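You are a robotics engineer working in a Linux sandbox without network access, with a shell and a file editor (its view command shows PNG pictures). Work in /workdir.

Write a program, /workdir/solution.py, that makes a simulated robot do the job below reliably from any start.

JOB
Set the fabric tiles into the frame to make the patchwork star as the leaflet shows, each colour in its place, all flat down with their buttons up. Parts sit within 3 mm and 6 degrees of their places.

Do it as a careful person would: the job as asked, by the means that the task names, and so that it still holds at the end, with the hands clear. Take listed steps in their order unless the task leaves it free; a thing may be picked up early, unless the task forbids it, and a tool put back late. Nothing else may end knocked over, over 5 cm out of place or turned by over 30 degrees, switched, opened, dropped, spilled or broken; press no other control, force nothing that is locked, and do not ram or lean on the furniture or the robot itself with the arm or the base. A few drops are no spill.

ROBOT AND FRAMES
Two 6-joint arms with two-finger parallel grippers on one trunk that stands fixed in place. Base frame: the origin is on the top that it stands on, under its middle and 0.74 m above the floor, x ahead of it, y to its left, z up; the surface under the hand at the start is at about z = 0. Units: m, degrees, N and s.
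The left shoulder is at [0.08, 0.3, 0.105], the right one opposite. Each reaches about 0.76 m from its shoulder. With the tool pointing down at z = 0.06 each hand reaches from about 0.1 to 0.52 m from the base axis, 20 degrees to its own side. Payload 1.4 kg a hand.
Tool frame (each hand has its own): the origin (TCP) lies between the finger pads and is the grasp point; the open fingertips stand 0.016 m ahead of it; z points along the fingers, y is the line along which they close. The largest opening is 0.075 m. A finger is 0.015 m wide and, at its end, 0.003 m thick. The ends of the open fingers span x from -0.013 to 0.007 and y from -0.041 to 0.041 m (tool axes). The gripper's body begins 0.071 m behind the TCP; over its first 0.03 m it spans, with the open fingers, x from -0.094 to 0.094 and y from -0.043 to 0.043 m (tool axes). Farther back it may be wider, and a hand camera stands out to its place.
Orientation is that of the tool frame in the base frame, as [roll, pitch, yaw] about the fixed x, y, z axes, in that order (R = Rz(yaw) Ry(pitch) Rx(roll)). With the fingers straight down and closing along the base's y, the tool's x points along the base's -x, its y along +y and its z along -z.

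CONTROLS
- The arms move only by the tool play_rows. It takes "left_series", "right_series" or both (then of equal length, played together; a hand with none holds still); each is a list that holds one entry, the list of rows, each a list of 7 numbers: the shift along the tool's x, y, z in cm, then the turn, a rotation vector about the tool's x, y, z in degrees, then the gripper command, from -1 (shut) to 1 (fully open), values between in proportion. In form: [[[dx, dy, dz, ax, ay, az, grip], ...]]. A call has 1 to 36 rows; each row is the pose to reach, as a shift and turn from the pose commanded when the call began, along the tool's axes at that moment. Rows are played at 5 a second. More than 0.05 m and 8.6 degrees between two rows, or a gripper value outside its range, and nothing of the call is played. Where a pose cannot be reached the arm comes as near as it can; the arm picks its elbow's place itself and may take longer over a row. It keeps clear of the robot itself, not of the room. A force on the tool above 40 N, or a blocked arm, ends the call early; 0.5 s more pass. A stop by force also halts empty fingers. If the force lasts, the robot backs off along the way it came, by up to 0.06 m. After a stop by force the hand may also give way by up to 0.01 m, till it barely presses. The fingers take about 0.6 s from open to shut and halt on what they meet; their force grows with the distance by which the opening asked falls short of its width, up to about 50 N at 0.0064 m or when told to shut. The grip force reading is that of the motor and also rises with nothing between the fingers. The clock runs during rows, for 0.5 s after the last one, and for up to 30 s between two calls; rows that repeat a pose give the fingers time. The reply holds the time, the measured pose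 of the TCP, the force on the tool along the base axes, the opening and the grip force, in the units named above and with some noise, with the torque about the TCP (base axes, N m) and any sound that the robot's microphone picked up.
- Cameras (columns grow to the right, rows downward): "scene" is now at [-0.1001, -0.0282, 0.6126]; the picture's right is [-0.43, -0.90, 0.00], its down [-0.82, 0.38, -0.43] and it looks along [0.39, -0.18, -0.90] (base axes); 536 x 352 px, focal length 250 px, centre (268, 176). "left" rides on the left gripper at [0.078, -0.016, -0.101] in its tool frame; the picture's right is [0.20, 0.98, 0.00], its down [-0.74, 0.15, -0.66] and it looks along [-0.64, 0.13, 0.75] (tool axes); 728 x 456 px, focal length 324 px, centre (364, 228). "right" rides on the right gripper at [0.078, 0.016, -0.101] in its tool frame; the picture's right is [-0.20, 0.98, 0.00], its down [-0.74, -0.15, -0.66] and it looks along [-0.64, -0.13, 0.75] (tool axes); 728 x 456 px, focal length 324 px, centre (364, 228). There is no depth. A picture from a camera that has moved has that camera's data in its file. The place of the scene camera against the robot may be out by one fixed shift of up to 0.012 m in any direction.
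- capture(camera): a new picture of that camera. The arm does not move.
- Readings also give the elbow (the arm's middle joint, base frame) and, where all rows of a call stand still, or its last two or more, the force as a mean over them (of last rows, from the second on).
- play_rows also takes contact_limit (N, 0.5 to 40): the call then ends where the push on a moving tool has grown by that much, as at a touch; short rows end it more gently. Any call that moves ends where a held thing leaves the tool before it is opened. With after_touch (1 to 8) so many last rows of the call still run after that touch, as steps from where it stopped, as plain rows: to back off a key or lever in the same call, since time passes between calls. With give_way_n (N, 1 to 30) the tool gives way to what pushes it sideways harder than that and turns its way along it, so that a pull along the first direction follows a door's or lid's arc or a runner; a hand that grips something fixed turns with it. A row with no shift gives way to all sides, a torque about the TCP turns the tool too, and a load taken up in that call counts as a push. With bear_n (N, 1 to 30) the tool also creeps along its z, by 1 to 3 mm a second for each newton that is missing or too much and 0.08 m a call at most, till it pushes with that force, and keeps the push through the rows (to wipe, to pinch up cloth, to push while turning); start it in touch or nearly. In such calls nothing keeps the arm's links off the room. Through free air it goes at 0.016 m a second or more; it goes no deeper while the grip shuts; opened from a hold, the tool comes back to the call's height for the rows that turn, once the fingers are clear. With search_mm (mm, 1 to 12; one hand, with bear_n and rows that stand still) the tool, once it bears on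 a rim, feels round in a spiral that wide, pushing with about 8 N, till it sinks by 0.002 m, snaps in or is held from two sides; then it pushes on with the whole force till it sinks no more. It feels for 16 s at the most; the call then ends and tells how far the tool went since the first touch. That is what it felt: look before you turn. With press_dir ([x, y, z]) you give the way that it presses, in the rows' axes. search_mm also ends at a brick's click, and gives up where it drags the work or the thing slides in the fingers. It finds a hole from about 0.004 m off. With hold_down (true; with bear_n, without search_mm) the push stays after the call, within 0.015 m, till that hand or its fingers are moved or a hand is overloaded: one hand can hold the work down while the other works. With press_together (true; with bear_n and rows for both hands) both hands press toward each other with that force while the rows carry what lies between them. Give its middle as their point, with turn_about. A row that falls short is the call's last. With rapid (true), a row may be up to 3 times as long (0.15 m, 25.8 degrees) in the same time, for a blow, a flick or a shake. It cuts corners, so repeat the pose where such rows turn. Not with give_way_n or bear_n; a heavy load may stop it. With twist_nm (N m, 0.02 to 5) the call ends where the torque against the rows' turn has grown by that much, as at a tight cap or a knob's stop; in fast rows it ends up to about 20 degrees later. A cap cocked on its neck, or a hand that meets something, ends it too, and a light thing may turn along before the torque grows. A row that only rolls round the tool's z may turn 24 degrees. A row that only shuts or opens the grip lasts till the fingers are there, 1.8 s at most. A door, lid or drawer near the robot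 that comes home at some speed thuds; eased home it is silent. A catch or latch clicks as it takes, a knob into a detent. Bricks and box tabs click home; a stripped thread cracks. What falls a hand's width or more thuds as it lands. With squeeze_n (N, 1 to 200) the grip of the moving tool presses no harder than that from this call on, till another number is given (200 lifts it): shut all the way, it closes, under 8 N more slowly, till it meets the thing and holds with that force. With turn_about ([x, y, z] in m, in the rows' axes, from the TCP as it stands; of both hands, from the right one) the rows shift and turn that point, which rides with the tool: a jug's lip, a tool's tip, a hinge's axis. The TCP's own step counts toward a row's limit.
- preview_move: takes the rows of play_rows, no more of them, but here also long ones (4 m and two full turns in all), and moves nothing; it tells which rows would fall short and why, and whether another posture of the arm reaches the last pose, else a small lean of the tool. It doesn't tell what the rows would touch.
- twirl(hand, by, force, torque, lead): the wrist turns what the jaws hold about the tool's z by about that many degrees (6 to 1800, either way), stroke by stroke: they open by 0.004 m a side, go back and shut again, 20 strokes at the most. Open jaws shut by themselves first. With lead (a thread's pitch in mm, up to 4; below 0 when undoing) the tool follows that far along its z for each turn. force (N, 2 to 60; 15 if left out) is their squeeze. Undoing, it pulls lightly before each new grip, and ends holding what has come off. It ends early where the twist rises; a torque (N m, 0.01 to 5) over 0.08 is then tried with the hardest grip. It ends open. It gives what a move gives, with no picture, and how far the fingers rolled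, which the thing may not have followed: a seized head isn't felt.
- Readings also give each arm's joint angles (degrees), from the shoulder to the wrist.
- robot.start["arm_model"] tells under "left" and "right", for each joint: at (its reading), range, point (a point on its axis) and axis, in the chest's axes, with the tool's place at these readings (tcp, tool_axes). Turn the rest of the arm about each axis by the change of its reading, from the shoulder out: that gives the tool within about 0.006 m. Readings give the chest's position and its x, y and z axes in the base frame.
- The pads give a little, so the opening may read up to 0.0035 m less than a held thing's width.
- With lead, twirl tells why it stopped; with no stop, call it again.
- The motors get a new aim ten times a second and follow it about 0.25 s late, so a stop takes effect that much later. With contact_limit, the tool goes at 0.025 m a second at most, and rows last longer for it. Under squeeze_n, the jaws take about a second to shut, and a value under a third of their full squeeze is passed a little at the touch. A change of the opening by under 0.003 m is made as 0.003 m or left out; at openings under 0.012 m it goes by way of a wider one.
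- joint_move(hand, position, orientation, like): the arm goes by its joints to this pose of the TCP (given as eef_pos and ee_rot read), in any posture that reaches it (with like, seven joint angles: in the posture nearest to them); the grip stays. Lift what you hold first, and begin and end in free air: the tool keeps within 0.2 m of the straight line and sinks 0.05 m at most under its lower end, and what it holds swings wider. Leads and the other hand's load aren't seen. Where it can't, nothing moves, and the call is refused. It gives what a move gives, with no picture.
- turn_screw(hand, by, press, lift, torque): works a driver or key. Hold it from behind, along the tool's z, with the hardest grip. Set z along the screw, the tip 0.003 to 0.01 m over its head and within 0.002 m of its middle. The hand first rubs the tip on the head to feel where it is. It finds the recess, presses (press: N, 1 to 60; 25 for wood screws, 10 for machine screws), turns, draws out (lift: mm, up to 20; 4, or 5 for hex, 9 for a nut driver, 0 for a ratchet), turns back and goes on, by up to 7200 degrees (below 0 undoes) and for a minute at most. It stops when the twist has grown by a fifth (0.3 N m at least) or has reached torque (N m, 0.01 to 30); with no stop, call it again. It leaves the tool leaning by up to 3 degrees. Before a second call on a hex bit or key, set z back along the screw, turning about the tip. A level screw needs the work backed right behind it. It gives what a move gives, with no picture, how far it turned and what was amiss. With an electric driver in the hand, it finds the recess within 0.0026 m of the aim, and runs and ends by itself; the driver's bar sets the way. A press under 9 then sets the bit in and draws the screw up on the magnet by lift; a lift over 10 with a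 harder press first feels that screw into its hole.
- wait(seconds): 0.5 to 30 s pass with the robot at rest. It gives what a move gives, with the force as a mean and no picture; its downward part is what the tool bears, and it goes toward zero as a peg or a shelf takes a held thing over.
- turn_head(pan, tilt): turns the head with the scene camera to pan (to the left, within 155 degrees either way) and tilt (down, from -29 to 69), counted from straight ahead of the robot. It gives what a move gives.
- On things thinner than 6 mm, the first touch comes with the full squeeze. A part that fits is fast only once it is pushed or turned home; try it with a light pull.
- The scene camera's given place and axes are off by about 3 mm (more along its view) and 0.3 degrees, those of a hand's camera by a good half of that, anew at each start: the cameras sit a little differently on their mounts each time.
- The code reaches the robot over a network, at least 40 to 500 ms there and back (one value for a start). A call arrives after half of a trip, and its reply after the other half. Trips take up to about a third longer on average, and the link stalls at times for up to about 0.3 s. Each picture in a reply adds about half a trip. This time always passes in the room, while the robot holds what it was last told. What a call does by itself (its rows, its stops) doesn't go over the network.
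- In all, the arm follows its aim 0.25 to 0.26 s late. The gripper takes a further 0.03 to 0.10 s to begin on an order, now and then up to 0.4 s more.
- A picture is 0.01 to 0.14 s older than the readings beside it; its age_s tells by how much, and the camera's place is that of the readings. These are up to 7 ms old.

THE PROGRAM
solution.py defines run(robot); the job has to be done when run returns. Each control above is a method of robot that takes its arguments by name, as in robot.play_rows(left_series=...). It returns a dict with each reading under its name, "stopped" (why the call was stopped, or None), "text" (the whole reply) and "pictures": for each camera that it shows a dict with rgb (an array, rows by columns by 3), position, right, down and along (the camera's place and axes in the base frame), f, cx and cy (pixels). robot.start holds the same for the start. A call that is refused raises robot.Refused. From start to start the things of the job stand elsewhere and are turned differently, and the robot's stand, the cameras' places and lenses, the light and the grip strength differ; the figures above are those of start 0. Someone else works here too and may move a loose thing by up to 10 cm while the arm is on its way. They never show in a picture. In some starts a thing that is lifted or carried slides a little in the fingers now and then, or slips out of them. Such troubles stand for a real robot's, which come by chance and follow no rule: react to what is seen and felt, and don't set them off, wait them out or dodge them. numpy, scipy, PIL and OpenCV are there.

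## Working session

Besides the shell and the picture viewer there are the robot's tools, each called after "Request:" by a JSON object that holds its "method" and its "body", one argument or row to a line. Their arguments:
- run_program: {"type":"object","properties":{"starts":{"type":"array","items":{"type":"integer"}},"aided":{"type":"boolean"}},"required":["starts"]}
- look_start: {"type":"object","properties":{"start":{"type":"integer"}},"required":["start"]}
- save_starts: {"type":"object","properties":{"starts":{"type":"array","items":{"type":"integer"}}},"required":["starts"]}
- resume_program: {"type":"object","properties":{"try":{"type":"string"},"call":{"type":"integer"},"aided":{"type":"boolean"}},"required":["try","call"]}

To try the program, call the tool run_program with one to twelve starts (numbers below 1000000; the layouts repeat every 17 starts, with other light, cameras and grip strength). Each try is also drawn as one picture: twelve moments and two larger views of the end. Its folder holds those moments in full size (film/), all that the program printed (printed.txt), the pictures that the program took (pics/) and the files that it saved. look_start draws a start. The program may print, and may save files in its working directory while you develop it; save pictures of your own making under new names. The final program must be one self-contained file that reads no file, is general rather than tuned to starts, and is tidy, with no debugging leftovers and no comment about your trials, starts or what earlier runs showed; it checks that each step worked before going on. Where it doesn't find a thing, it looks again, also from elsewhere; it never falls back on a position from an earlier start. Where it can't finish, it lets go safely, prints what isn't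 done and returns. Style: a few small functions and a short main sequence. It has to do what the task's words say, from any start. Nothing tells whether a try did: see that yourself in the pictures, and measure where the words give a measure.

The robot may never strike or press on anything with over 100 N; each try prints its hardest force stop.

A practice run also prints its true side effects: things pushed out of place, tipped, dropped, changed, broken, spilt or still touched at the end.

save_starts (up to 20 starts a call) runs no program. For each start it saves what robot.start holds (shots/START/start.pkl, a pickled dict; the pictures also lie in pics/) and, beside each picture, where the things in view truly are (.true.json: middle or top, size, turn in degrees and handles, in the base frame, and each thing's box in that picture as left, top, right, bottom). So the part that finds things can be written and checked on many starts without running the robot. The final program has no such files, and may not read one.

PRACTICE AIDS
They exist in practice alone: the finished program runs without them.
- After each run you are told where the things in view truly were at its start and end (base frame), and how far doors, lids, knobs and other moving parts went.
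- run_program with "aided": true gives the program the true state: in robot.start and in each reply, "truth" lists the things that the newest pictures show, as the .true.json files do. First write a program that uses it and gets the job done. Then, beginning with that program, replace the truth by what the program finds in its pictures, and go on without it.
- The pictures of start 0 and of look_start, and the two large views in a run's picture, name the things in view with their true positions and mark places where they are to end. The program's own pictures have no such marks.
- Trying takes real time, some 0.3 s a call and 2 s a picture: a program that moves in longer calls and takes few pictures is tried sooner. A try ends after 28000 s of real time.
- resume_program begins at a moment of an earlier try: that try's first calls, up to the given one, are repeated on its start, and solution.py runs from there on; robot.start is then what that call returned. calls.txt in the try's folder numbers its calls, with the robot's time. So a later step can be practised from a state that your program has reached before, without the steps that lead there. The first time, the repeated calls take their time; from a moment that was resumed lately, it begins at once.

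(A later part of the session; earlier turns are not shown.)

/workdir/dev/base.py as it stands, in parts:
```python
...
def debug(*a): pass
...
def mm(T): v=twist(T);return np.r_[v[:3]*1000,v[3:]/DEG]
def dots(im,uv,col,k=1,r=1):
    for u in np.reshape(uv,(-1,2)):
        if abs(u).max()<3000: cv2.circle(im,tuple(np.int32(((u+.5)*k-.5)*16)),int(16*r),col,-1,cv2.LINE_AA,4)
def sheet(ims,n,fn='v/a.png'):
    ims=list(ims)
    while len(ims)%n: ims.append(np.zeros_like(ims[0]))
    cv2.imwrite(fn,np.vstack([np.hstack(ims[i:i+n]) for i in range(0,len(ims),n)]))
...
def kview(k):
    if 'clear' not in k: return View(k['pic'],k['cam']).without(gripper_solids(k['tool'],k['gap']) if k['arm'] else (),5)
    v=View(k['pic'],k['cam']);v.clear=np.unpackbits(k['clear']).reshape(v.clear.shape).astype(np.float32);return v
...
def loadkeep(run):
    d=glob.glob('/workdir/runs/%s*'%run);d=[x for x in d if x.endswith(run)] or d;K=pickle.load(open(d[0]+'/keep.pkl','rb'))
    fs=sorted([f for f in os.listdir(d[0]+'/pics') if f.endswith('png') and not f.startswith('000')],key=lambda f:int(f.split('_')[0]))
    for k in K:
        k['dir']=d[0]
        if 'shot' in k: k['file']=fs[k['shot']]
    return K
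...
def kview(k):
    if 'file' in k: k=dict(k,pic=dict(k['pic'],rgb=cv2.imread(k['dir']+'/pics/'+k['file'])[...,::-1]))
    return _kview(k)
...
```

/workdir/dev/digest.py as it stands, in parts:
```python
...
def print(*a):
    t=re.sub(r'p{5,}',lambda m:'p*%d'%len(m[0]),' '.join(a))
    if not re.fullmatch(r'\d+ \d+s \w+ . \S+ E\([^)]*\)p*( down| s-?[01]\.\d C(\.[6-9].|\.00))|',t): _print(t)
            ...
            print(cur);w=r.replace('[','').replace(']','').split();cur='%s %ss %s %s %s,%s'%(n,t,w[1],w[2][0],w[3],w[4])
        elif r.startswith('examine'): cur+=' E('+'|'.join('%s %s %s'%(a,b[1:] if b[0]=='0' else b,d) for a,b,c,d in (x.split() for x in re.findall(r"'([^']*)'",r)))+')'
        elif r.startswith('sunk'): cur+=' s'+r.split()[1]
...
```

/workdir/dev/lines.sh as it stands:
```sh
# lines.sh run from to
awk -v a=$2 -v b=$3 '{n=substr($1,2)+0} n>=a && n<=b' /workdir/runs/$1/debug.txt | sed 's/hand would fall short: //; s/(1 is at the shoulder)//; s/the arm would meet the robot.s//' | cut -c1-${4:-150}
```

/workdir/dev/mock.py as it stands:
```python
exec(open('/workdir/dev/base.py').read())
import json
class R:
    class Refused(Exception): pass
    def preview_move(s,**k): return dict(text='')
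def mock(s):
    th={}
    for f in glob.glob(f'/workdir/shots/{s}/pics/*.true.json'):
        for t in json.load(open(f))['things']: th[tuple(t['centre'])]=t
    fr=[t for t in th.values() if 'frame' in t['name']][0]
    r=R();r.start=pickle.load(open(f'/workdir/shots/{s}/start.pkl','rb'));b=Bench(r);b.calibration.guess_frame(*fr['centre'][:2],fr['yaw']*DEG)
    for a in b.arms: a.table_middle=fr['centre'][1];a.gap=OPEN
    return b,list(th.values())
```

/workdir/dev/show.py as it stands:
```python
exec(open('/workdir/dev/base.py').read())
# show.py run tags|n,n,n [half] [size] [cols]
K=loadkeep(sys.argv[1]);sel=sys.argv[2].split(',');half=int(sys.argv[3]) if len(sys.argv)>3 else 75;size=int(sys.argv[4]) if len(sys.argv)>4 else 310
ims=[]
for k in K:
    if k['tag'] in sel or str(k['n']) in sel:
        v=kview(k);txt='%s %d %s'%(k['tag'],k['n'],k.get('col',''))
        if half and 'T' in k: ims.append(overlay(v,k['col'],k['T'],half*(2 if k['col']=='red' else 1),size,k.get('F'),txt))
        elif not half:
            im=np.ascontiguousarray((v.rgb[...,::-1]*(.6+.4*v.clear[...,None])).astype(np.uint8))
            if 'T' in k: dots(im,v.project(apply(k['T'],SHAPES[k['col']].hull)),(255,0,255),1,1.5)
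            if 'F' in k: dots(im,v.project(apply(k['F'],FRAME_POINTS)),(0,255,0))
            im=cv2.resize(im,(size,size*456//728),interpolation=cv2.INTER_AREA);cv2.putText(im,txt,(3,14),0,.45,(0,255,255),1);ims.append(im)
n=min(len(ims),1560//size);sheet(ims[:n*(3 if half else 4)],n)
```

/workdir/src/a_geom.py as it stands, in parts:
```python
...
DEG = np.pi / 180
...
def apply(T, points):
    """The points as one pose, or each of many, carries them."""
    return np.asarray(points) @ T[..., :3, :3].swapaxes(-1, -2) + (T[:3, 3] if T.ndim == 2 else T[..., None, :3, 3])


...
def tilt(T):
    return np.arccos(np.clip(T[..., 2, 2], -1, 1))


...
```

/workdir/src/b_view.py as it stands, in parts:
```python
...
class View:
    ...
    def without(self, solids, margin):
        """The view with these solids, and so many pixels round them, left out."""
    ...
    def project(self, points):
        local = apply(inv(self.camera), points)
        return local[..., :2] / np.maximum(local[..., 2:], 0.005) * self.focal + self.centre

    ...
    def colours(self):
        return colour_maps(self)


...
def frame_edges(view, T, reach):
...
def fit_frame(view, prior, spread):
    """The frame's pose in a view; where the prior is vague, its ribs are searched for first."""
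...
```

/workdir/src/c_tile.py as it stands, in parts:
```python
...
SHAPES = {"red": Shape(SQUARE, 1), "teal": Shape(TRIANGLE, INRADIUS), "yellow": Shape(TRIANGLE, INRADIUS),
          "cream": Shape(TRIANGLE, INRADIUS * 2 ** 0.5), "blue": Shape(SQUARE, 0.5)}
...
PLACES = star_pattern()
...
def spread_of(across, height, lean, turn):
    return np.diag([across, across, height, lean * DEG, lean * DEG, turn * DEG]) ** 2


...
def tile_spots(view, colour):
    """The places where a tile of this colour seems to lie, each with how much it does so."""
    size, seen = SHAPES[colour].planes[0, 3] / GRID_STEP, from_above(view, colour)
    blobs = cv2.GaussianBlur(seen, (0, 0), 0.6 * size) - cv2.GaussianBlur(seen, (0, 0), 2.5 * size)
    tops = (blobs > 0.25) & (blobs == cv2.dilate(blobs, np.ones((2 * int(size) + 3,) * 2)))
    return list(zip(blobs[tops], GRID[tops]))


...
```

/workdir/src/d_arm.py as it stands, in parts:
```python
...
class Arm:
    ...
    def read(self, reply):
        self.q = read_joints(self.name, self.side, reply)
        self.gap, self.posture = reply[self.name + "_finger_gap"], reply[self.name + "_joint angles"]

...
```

View /workdir/v/a.png

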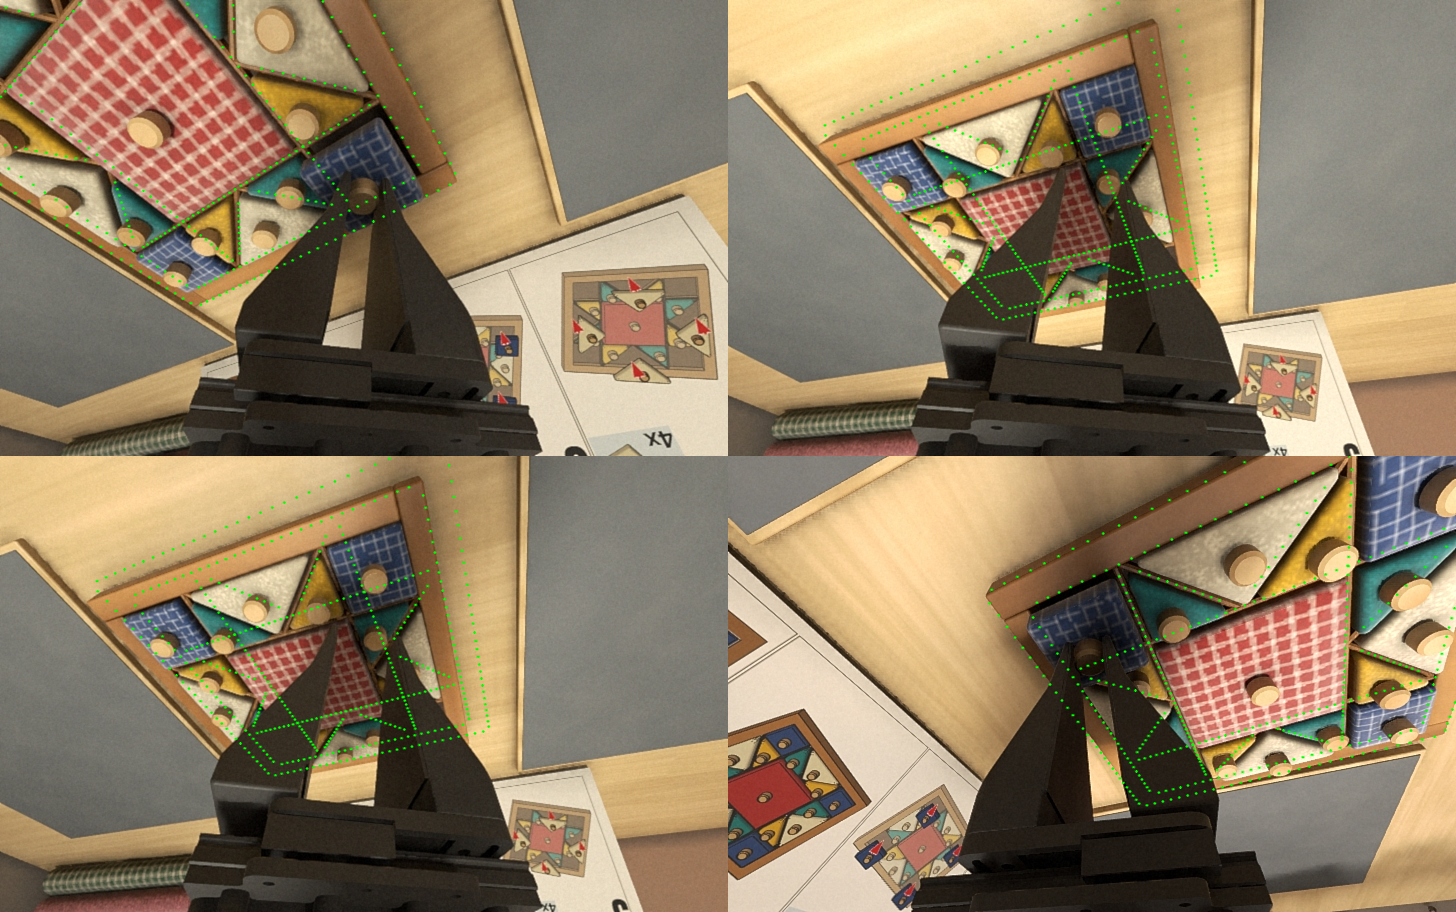

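```bash
cd /workdir && cat > dev/frames.py <<'E'
exec(open('/workdir/dev/base.py').read())
def frame_set(runs=(16,4,14,8,1,12),pre='017_start'):
    out=[]
    for r in runs:
        K=loadkeep(pre+str(r));filled=[];held=None
        for k in K:
            if k['tag']=='shut': held=k
            if k['tag']=='check':
                filled.append((k['col'],k['S']))
            if k['tag'] in('over','check','lost','frame'):
                k['filled']=list(filled);k['run']=r
                if k['tag']=='lost' and k['n'] in (552,594): k['col']=held['col'];k['T']=k['cam']@inv(held['cam'])@held['T'];k['tag']='over'
                out.append(k)
    return out
E
OMP_NUM_THREADS=1 python3 - <<'E'
exec(open('/workdir/dev/frames.py').read())
ims=[]
for k in frame_set((16,4)):
    if (k['run'],k['n']) in ((16,552),(4,594)):
        v=kview(k);F=k['F']
        w=v.without([apply(F@S,SHAPES[c].plateau) for c,S in k['filled']],0).without([apply(k['T'],SHAPES[k['col']].hull)],4)
        T,inf,fits=fit_frame(w,F,spread_of(.001,.001,.3,.3));print(fits.mean(),mm(inv(F)@T))
        P,n,found,wt=frame_edges(w,T,2)
        im=cv2.resize((255*(v.rgb[...,::-1]/255)**.7).astype(np.uint8),None,fx=2,fy=2,interpolation=cv2.INTER_CUBIC)
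        px=v.project(apply(T,P));miss=abs(((px-found)*n).sum(1))
        dots(im,px[(wt>0)&(miss<1.3)],(0,255,0),2,1.2);dots(im,px[(wt>0)&(miss>=1.3)],(255,0,255),2,1.2);dots(im,px[wt==0],(255,255,0),2,1.2)
        ims.append(im[:760,:1000] if k['run']==16 else im[:760,456:])
sheet(ims,2)
E
```

```text
0.4326923076923077 [-1.02  0.21  1.46 -0.15 -0.08 -0.41]
0.4339622641509434 [-1.04  0.14  1.45 -0.12 -0.08 -0.4 ]
0.46875 [-0.21  0.36  0.08  0.21 -0.11  0.04]
0.46875 [-0.21  0.36  0.08  0.21 -0.11  0.04]
```

View /workdir/v/a.png

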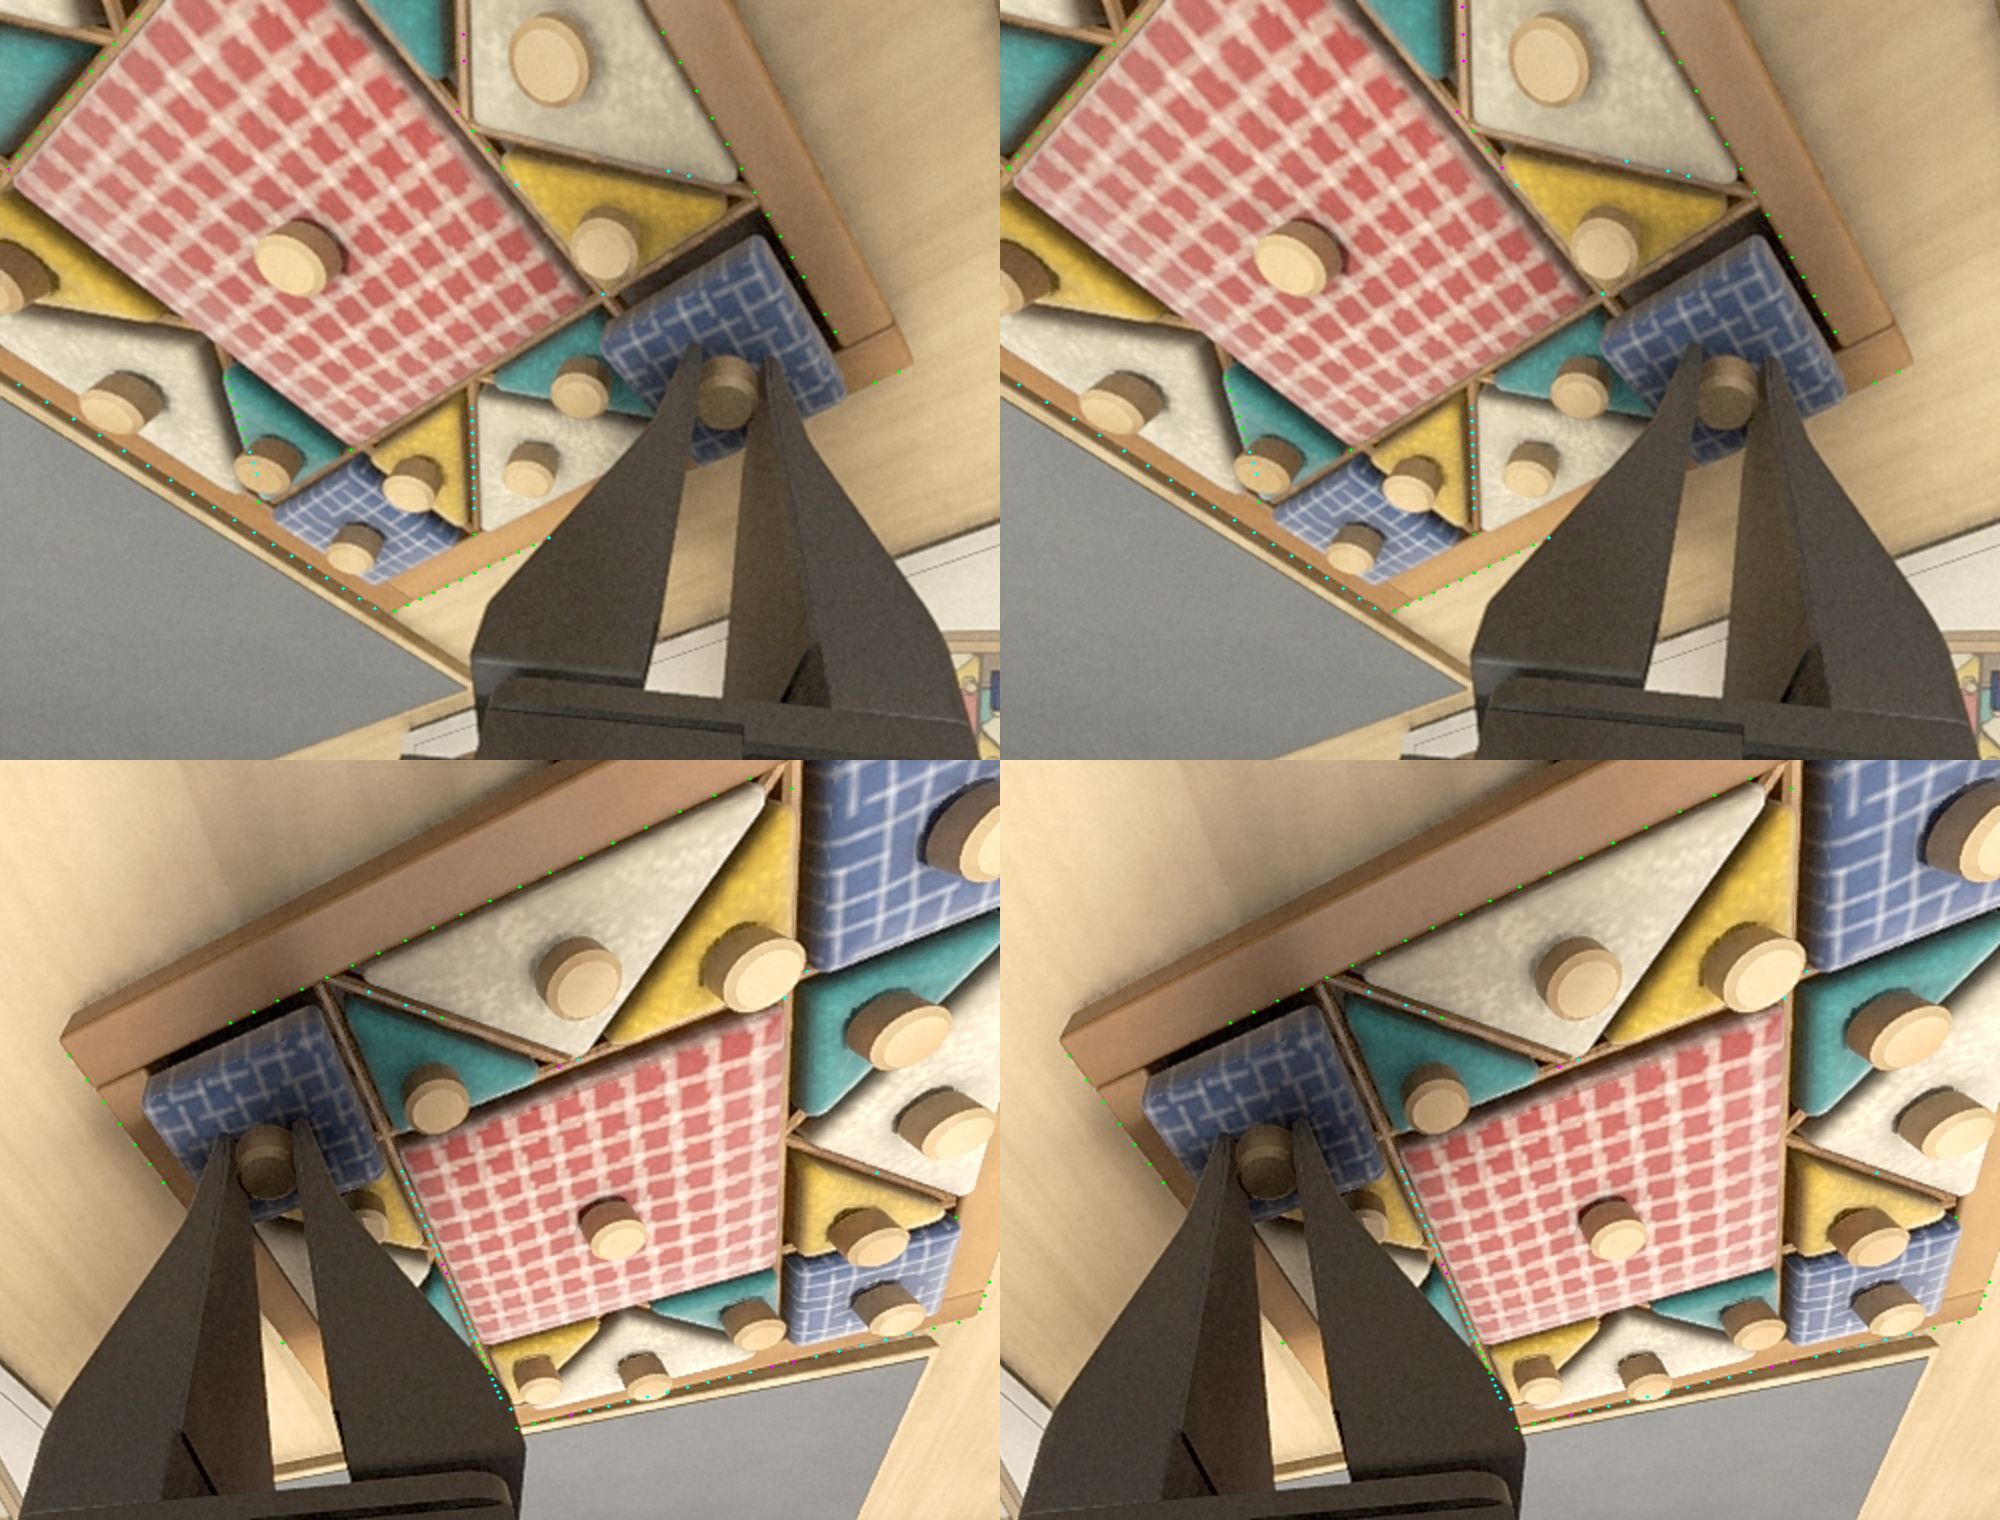

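```bash
cd /workdir && python3 dev/digest.py '017_start1' | cut -c1-170 | head -40; python3 dev/digest.py '017_start4' '017_start14' | cut -c1-170 | head -40
```

```text
## /workdir/runs/017_start1
 FRAME
148 226s teal l 0.12,0.51 E(28 1.00 1) T158:the fingers missed the button
186 292s teal l 0.16,0.31 E(30 1.00 1)pp X194:the arm would meet the robot's body; short by T194:a pose was out of reach
198 311s teal l 0.16,0.31 E(30 1.00 1)pp X206:the arm would meet the robot's body; short by T206:a pose was out of reach
210 325s teal l 0.16,0.31 E(27 1.00 0)pp T224:the fingers missed the button
228 354s teal l 0.16,0.31 E(30 .96 0)p*6 T246:the fingers missed the button
250 377s teal l 0.16,0.31 E(27 1.00 0)pppp T266:the fingers missed the button
270 405s teal l 0.16,0.31 E(28 1.00 1)pp T284:the fingers missed the button
288 431s teal l 0.16,0.31 E(32 .87 0|31 .86 0)p X304:the arm would meet the robot's body; short by T304:a pose was out of reach
311 466s teal l 0.15,0.28 E(31 .98 0)pp T323:the fingers missed the button
327 492s teal l 0.15,0.28 E(31 .98 0)pp T339:the fingers missed the button
343 516s teal l 0.15,0.28 E(26 .92 1)pp X351:the arm would meet the robot's body; short by T351:a pose was out of reach
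355 531s teal l 0.15,0.28 E(31 .97 0)ppp T368:the fingers missed the button
372 557s teal l 0.15,0.28 E(27 1.00 0)pp T384:the fingers missed the button
388 582s teal l 0.15,0.28 E(26 .98 0)pp T400:the fingers missed the button
404 608s teal l 0.15,0.28 E(32 .97 0)pp T416:the fingers missed the button
423 635s teal l 0.14,0.27 E(31 .98 0)pp T435:the fingers missed the button
439 661s teal l 0.14,0.27 E(25 .92 0)ppp T452:the fingers missed the button
456 688s teal l 0.14,0.27 E(25 .90 0)ppp T471:the fingers missed the button
498 752s teal l 0.,0.6
507 766s teal l 0.44,0.06p*23
573 833s teal l 0.45,0.62
579 837s teal l 0.51,0.68
585 844s teal l 0.16,0.71
591 850s teal l -0.01,0.48
597 860s teal l 0.14,0.44 E(0 .26 0|2 .26 38|2 .31 112)
609 874s teal l 0.11,0.5 E(0 .24 0|0 .27 35|0 .32 79)
624 902s teal l 0.21,0.31 E(0 .20 1|1 .20 25|2 .20 119)
636 917s teal l 0.23,0.37 E(1 .40 1|1 .35 30|3 .33 119)
651 946s teal l 0.17,0.17 E(4 .47 1|12 .68 1|1 .37 104) T670:the fingers missed the button
674 984s teal l 0.17,0.17 E(0 .26 7|0 .35 22|1 .49 105)
689 1006s teal l 0.49,0.03
692 1010s teal l 0.41,0.07 E(0 .27 7|0 .24 21|3 .41 89)p*23
761 1088s teal l 0.5,0.34
767 1093s teal l 0.47,0.64 E(0 .22 0|0 .24 19|0 .24 91)
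779 1106s teal l 0.41,0.61 E(0 .27 1|0 .31 29|1 .32 107)
794 1133s teal l 0.16,0.74
797 1136s teal l 0.14,0.67 E(0 .27 3|0 .31 30|0 .35 86)
812 1157s teal l 0.02,0.46
## /workdir/runs/017_start4
 FRAME
250 409s yellow r 0.14,-0.2 E(24 .90 2) s0.4 C.59
402 695s cream r 0.6,-0.49 E(-1 .30 4|1 .47 31|6 .68 150) T416:the arm can't get there
420 732s cream r 0.6,-0.49 E(0 .38 5|1 .45 28|4 .45 165)
432 750s cream r 0.6,-0.41
438 761s cream r 0.11,-0.08
441 768s cream r 0.03,-0.21
444 772s cream l 0.03,0.2
449 784s cream r 0.04,-0.27 E(0 .20 2|0 .19 19|1 .35 98)
575 995s blue r 0.28,-0.43 E(40 .89 1) T594:the frame isn't where it was down
609 1052s blue r 0.39,-0.27 FRAME E(47 .87 0) s0.5 C.76
## /workdir/runs/017_start14
 FRAME FRAME
203 306s teal r 0.17,-0.33 E(29 1.00 1)p*19 s0.3 C.70
273 390s yellow r 0.08,-0.02 E(26 .85 2) s0.1 C.58
323 466s yellow r 0.25,-0.37 E(20 .84 1|21 .88 1) T344:the tile isn't in the hand as it was down
358 531s yellow r -0.02,-0.61 E(22 .90 3) T373:the tile isn't in the hand as it was down
519 811s cream r 0.07,-0.21
```

```bash
cd /workdir && sh dev/lines.sh 017_start1 186 250 140 | grep -v "^\[[0-9 ]*\] refit" | head -60; OMP_NUM_THREADS=1 python3 dev/show.py 017_start1 missed 75 260
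```

```text
[186 292] ===== teal left [0.16 0.31 0.02]
[189 298] examine ['30 1.00 0.62 1'] vs true [-3.7  3.2 -3.1] yaw -0 tilt 1/0
[190 298] preview left row 13, 14, 15, 16, 17, 18, 19 (row 13:  body; short by 0.009 m and 0.0 degrees; no clear po
[191 298] preview left row 13, 14, 15, 16, 17, 18, 19 (row 13:  body; short by 0.009 m and 0.0 degrees; no clear po
[192 298] grasp -10.0 [ 23.41 -22.91  57.8  -27.2   -5.51  36.32] 0.012487186560386717
[194 304] TEXT play_rows ["left hand out of reach, approached as far as the arm can: row 3 (row 3:  body; short by 0.004 m and 2.0 degrees)"
[194 304] TROUBLE a pose was out of reach
[198 311] ===== teal left [0.16 0.31 0.02]
[201 313] examine ['30 1.00 0.62 1'] vs true [-3.3  3.4 -3.7] yaw -0 tilt 1/0
[202 313] preview left row 13, 14, 15, 16, 17, 18, 19 (row 13:  body; short by 0.009 m and 0.0 degrees; no clear po
[203 313] preview left row 13, 14, 15, 16, 17, 18, 19 (row 13:  body; short by 0.009 m and 0.0 degrees; no clear po
[204 313] grasp -10.0 [ 23.36 -22.89  57.89 -27.42  -5.47  36.36] 0.01291946728270654
[206 319] TEXT play_rows ["left hand out of reach, approached as far as the arm can: row 3 (row 3:  body; short by 0.006 m and 2.0 degrees)"
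[206 319] TROUBLE a pose was out of reach
[210 325] ===== teal left [0.16 0.31 0.02]
[213 328] examine ['27 1.00 0.55 0'] vs true [-3.1  3.6 -3.1] yaw -0 tilt 1/0
[214 328] preview left row 13, 14, 15, 16, 17, 18, 19 (row 13:  body; short by 0.007 m and 0.0 degrees; no clear po
[215 328] preview left row 13, 14, 15, 16, 17, 18, 19 (row 13:  body; short by 0.007 m and 0.0 degrees; no clear po
[216 328] grasp -14.999999999999998 [ 28.15 -14.9   55.57 -26.73  -8.67  31.13] 0.019566207517279114
[219 335] align [-2.19 -0.25  5.84  0.2   0.05 -0.2 ] [ 0.17  0.48  0.57 -0.5  -0.61  0.67]
[221 337] align [ 0.5  -0.19  0.74  0.29  0.11  0.06] [ 0.27  0.34  0.87 -0.68 -0.87  0.47]
[222 340] touch 20.8 got 14.1 [ 1.91  0.51 -6.4   0.25  0.49 -0.9 ] [0.6, 0.8, 10.4]
[224 346] TROUBLE the fingers missed the button
[228 354] ===== teal left [0.16 0.31 0.02]
[231 357] examine ['30 0.96 0.66 0'] vs true [-4.2  1.9 -1.1] yaw -1 tilt 1/0
[232 357] preview left row 15, 16, 17, 18, 19, 20 (row 15:  body; short by 0.014 m and 0.0 degrees; no clear postur
[233 357] preview left row 15, 16, 17, 18, 19, 20 (row 15:  body; short by 0.014 m and 0.0 degrees; no clear postur
[234 357] preview left row 19 (row 19:  body; short by 0.004 m and 0.0 degrees; another posture of the arm reaches 
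[235 357] preview left row 15, 16, 18, 19, 20 (row 15:  body; short by 0.008 m and 0.0 degrees; no clear posture re
[236 357] preview left row 16, 17, 19, 20, 21 (row 16:  body; short by 0.009 m and 0.0 degrees; no clear posture re
[237 357] preview left row 15, 16, 17, 18, 19, 20 (row 15:  body; short by 0.014 m and 0.0 degrees; no clear postur
[238 357] grasp -20.0 [ 20.42  -6.78  51.41 -24.97  -7.48  23.36] 0.0073331184581406535
[241 364] align [-3.49 -0.94  6.26  0.36  0.18 -0.08] [ 0.23  0.64  0.7  -0.67 -0.82  0.52]
[243 366] align [-1.32 -0.47  0.3   0.11  0.07  0.06] [ 0.35  0.8   0.53 -0.63 -0.9   0.42]
[244 370] touch 20.8 got 13.8 [ 4.98 -2.83 -5.7   1.18  1.43 -0.61] [0.8, 0.0, 8.4]
[246 371] TROUBLE the fingers missed the button
[250 377] ===== teal left [0.16 0.31 0.02]
```

View /workdir/v/a.png

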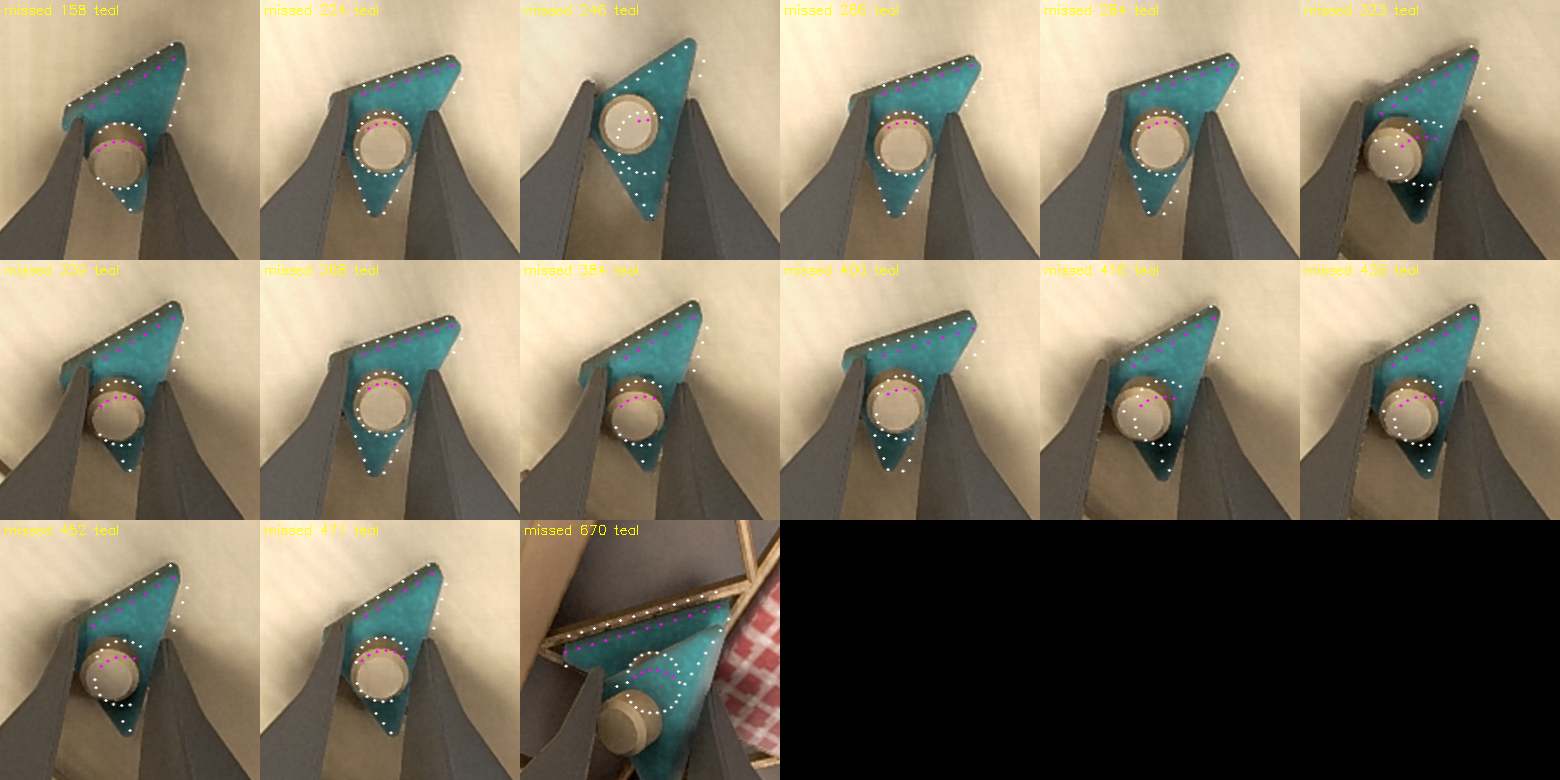

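```bash
cd /workdir && OMP_NUM_THREADS=1 python3 - <<'E'
exec(open('/workdir/dev/base.py').read())
import re
ims=[]
for r in (1,4,16,12,8):
    K=loadkeep('017_start%d'%r);bad=set()
    for l in open('runs/017_start%d/debug.txt'%r):
        m=re.match(r'\[(\d+) \d+\] examine (.*)',l)
        if m and max(float(x.split()[0]) for x in re.findall(r"'([^']*)'",m[2]))<=6: bad.add(int(m[1]))
    seen=set();sp=[]
    for k in K:
        if k['tag']=='examine' and k['n'] in bad and k['n'] not in seen and all(norm(k['spot']-s)>.03 for s in sp):
            seen.add(k['n']);sp.append(k['spot']);v=kview(k);c=v.project(k['spot']);half=70;size=195;z=size/(2*half)
            M=np.array([[z,0,(half-c[0])*z],[0,z,(half-c[1])*z]])
            im=cv2.warpAffine(v.rgb[...,::-1].astype(np.uint8),M,(size,size));pm=cv2.warpAffine((v.colours[k['col']]*255).astype(np.uint8),M,(size,size))
            s=max([b for b,p in tile_spots(v,k['col']) if norm(p-k['spot'])<.01],default=0)
            cv2.putText(im,'%d %d %s %.2f'%(r,k['n'],k['col'],s),(3,14),0,.45,(0,255,255),1)
            ims+=[im,np.dstack([pm]*3)]
print(len(ims));sheet(ims[:48],8)
E
```

```text
52
```

View /workdir/v/a.png

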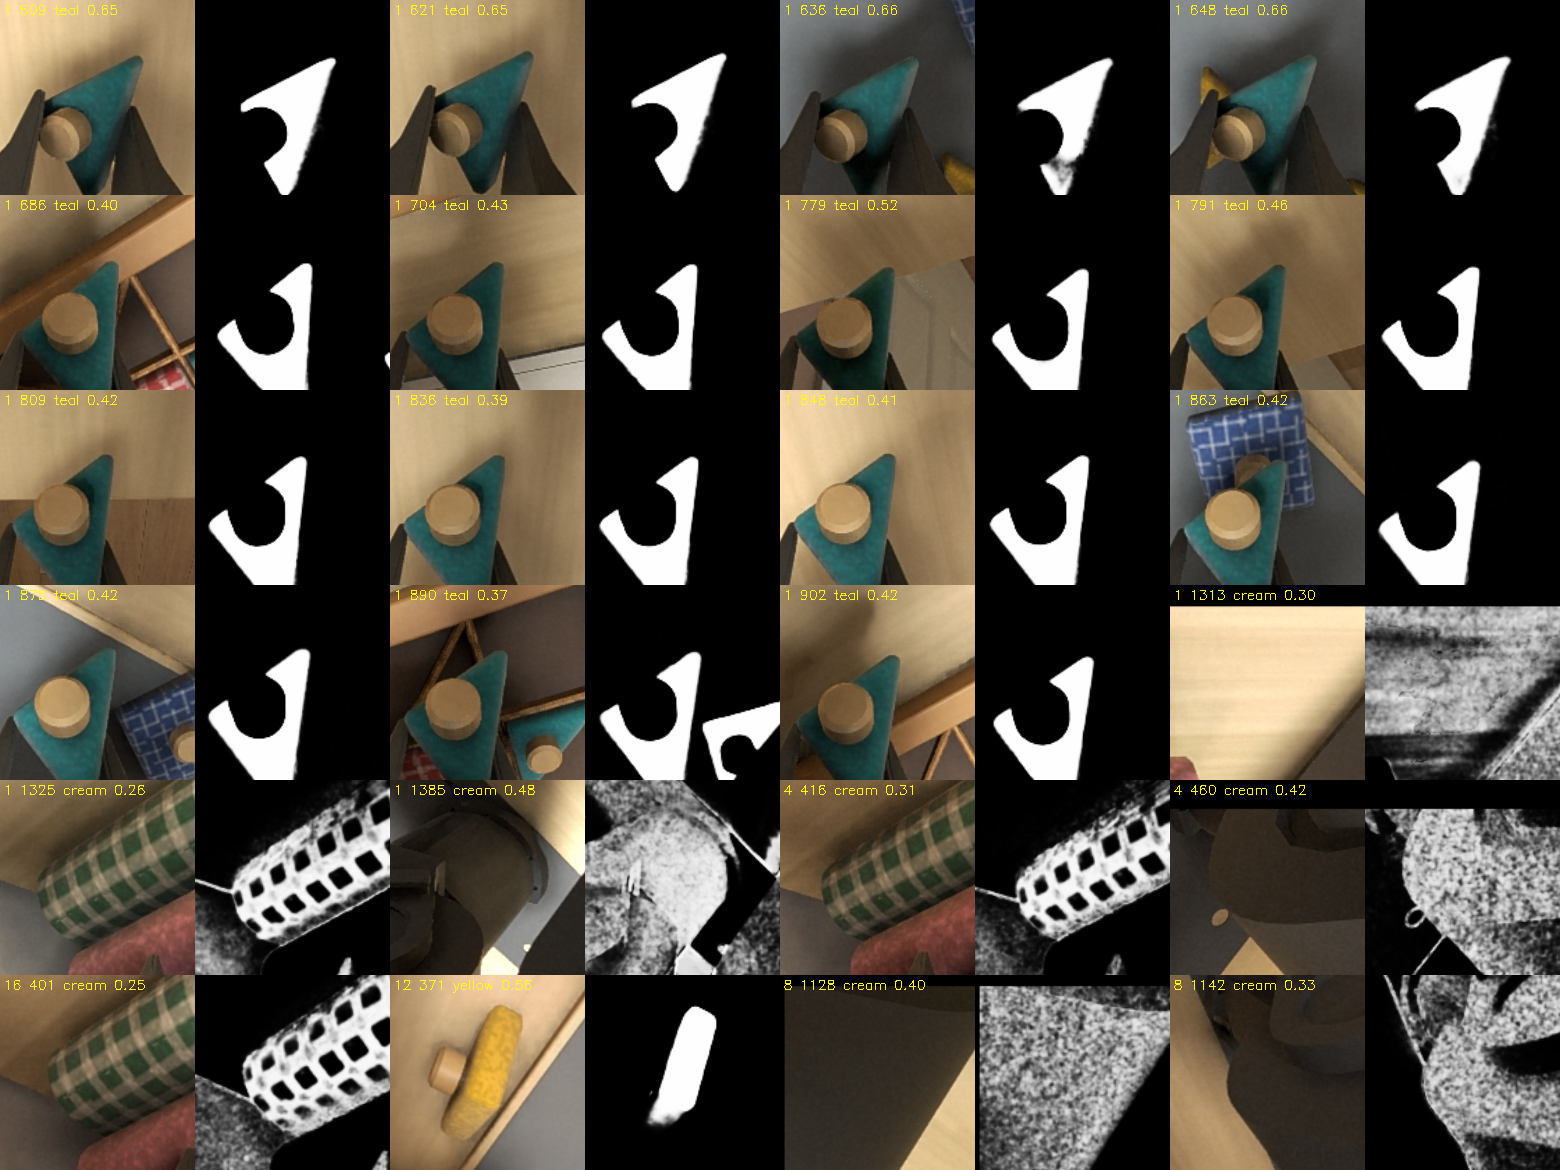

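```bash
cd /workdir
OMP_NUM_THREADS=1 python3 - <<'E'
exec(open('/workdir/dev/base.py').read())
rows=[]
for r in (1,4,16,12,8,14):
    K=loadkeep('017_start%d'%r);mount={}
    for k in K:
        if k['tag']=='shut': mount[k['file'].split('_')[1]]=inv(k['cam'])@k['tool']
    for k in K:
        if k['tag'] in('shut','missed') and k['col'] in('teal','yellow') and tilt(k['T'])<.3:
            H=inv(k['prior']) if k['tag']=='shut' else inv(k['T'])@k['cam']@mount[k['file'].split('_')[1]]
            t=np.arctan2(H[1,0],H[0,0])/DEG-45;t=abs((t+180)%360-180)
            rows.append((round(t/15)*15,round(np.arcsin(-H[2,0])/DEG/5)*5,k['tag']=='shut'))
for t in range(0,181,15): print(t,'ok',sorted(l for a,l,o in rows if a==t and o),'miss',sorted(l for a,l,o in rows if a==t and not o))
E
OMP_NUM_THREADS=1 python3 - <<'E'
exec(open('/workdir/dev/mock.py').read())
P=[]
for s in range(17):
    b,th=mock(s);y0=min((-.2,0,.1,.15),key=lambda y:abs(y-b.arms[0].table_middle))
    P+=[(t['centre'][0],t['centre'][1]-y0,t['centre'][1],t['tilt']) for t in th if 'tri' in t['name'] or 'square' in t['name']]
P=np.array(P);print(len(P));print(P[np.argsort(P[:,0])][[0,1,2,3,4,5,-5,-4,-3,-2,-1]].round(3).tolist());print(P[np.argsort(P[:,1])][[0,1,2,3,-4,-3,-2,-1]].round(3).tolist());print(np.sort(P[:,3])[-20:])
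print({(t['name'],tuple(t['size'])) for t in th})
E
```

```text
0 ok [0, 0] miss []
15 ok [-5, -5, 0, 0, 0, 0, 0, 0] miss []
30 ok [0, 0] miss [5]
45 ok [0, 0, 0, 0, 0, 0, 0, 5] miss []
60 ok [0, 0] miss []
75 ok [0, 0, 0, 5] miss []
90 ok [-5] miss [-20, -10, -5, -5, -5, -5, -5, -5, 0]
105 ok [0, 0, 0] miss [-15, -15, -15, -15, -10]
120 ok [0, 0, 0] miss []
135 ok [-5, -5, 0, 0, 0, 0, 5] miss []
150 ok [-10, 5] miss []
165 ok [0, 0, 0, 0, 0, 0, 0, 20] miss []
180 ok [0, 0] miss []
255
[[0.024, -0.226, -0.126, 0.0], [0.035, 0.29, 0.09, 0.0], [0.042, -0.276, -0.126, 0.0], [0.051, -0.338, -0.538, 0.0], [0.067, -0.149, -0.149, 0.0], [0.085, -0.326, -0.526, 0.0], [0.523, -0.284, -0.484, 16.0], [0.524, 0.393, 0.193, 13.0], [0.524, 0.311, 0.111, 11.0], [0.531, 0.339, 0.139, 10.0], [0.541, 0.318, 0.318, 15.0]]
[[0.474, -0.47, -0.37, 22.0], [0.454, -0.464, -0.664, 10.0], [0.346, -0.449, -0.349, 15.0], [0.411, -0.445, -0.645, 14.0], [0.482, 0.431, 0.531, 0.0], [0.51, 0.435, 0.235, 14.0], [0.24, 0.444, 0.544, 15.0], [0.395, 0.454, 0.604, 11.0]]
[ 14.  14.  15.  15.  15.  15.  16.  16.  16.  16.  18.  18.  19.  19.  22.  23.  23.  25.  36. 109.]
{('small triangle tile', (0.036, 0.036, 0.024)), ('patchwork frame', (0.21, 0.21, 0.018)), ('large square tile', (0.088, 0.088, 0.024)), ('large triangle tile', (0.055, 0.055, 0.024)), ('small square tile', (0.042, 0.042, 0.024))}
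```

```bash
cd /workdir && OMP_NUM_THREADS=1 python3 - <<'E'
exec(open('/workdir/dev/base.py').read())
ims=[]
for r in (1,4,16,12,8,14):
    K=[k for k in loadkeep('017_start%d'%r) if k['tag']=='scene'];k=K[2 if r==14 else 1];v=kview(k)
    im=cv2.resize((v.rgb[...,::-1]*(.6+.4*v.clear[...,None])).astype(np.uint8),None,fx=1.2,fy=1.2,interpolation=cv2.INTER_CUBIC)
    for c,bgr in zip(PLACES,((0,0,255),(255,255,0),(0,255,255),(255,255,255),(255,100,0))):
        for s,p in tile_spots(v,c):
            u=v.project(p)*1.2;cv2.putText(im,'%d'%(s*100),(int(u[0])+4,int(u[1])-4),0,.35,bgr,1)
    ims.append(im)
sheet(ims,3)
E
```

```text
(no output)
```

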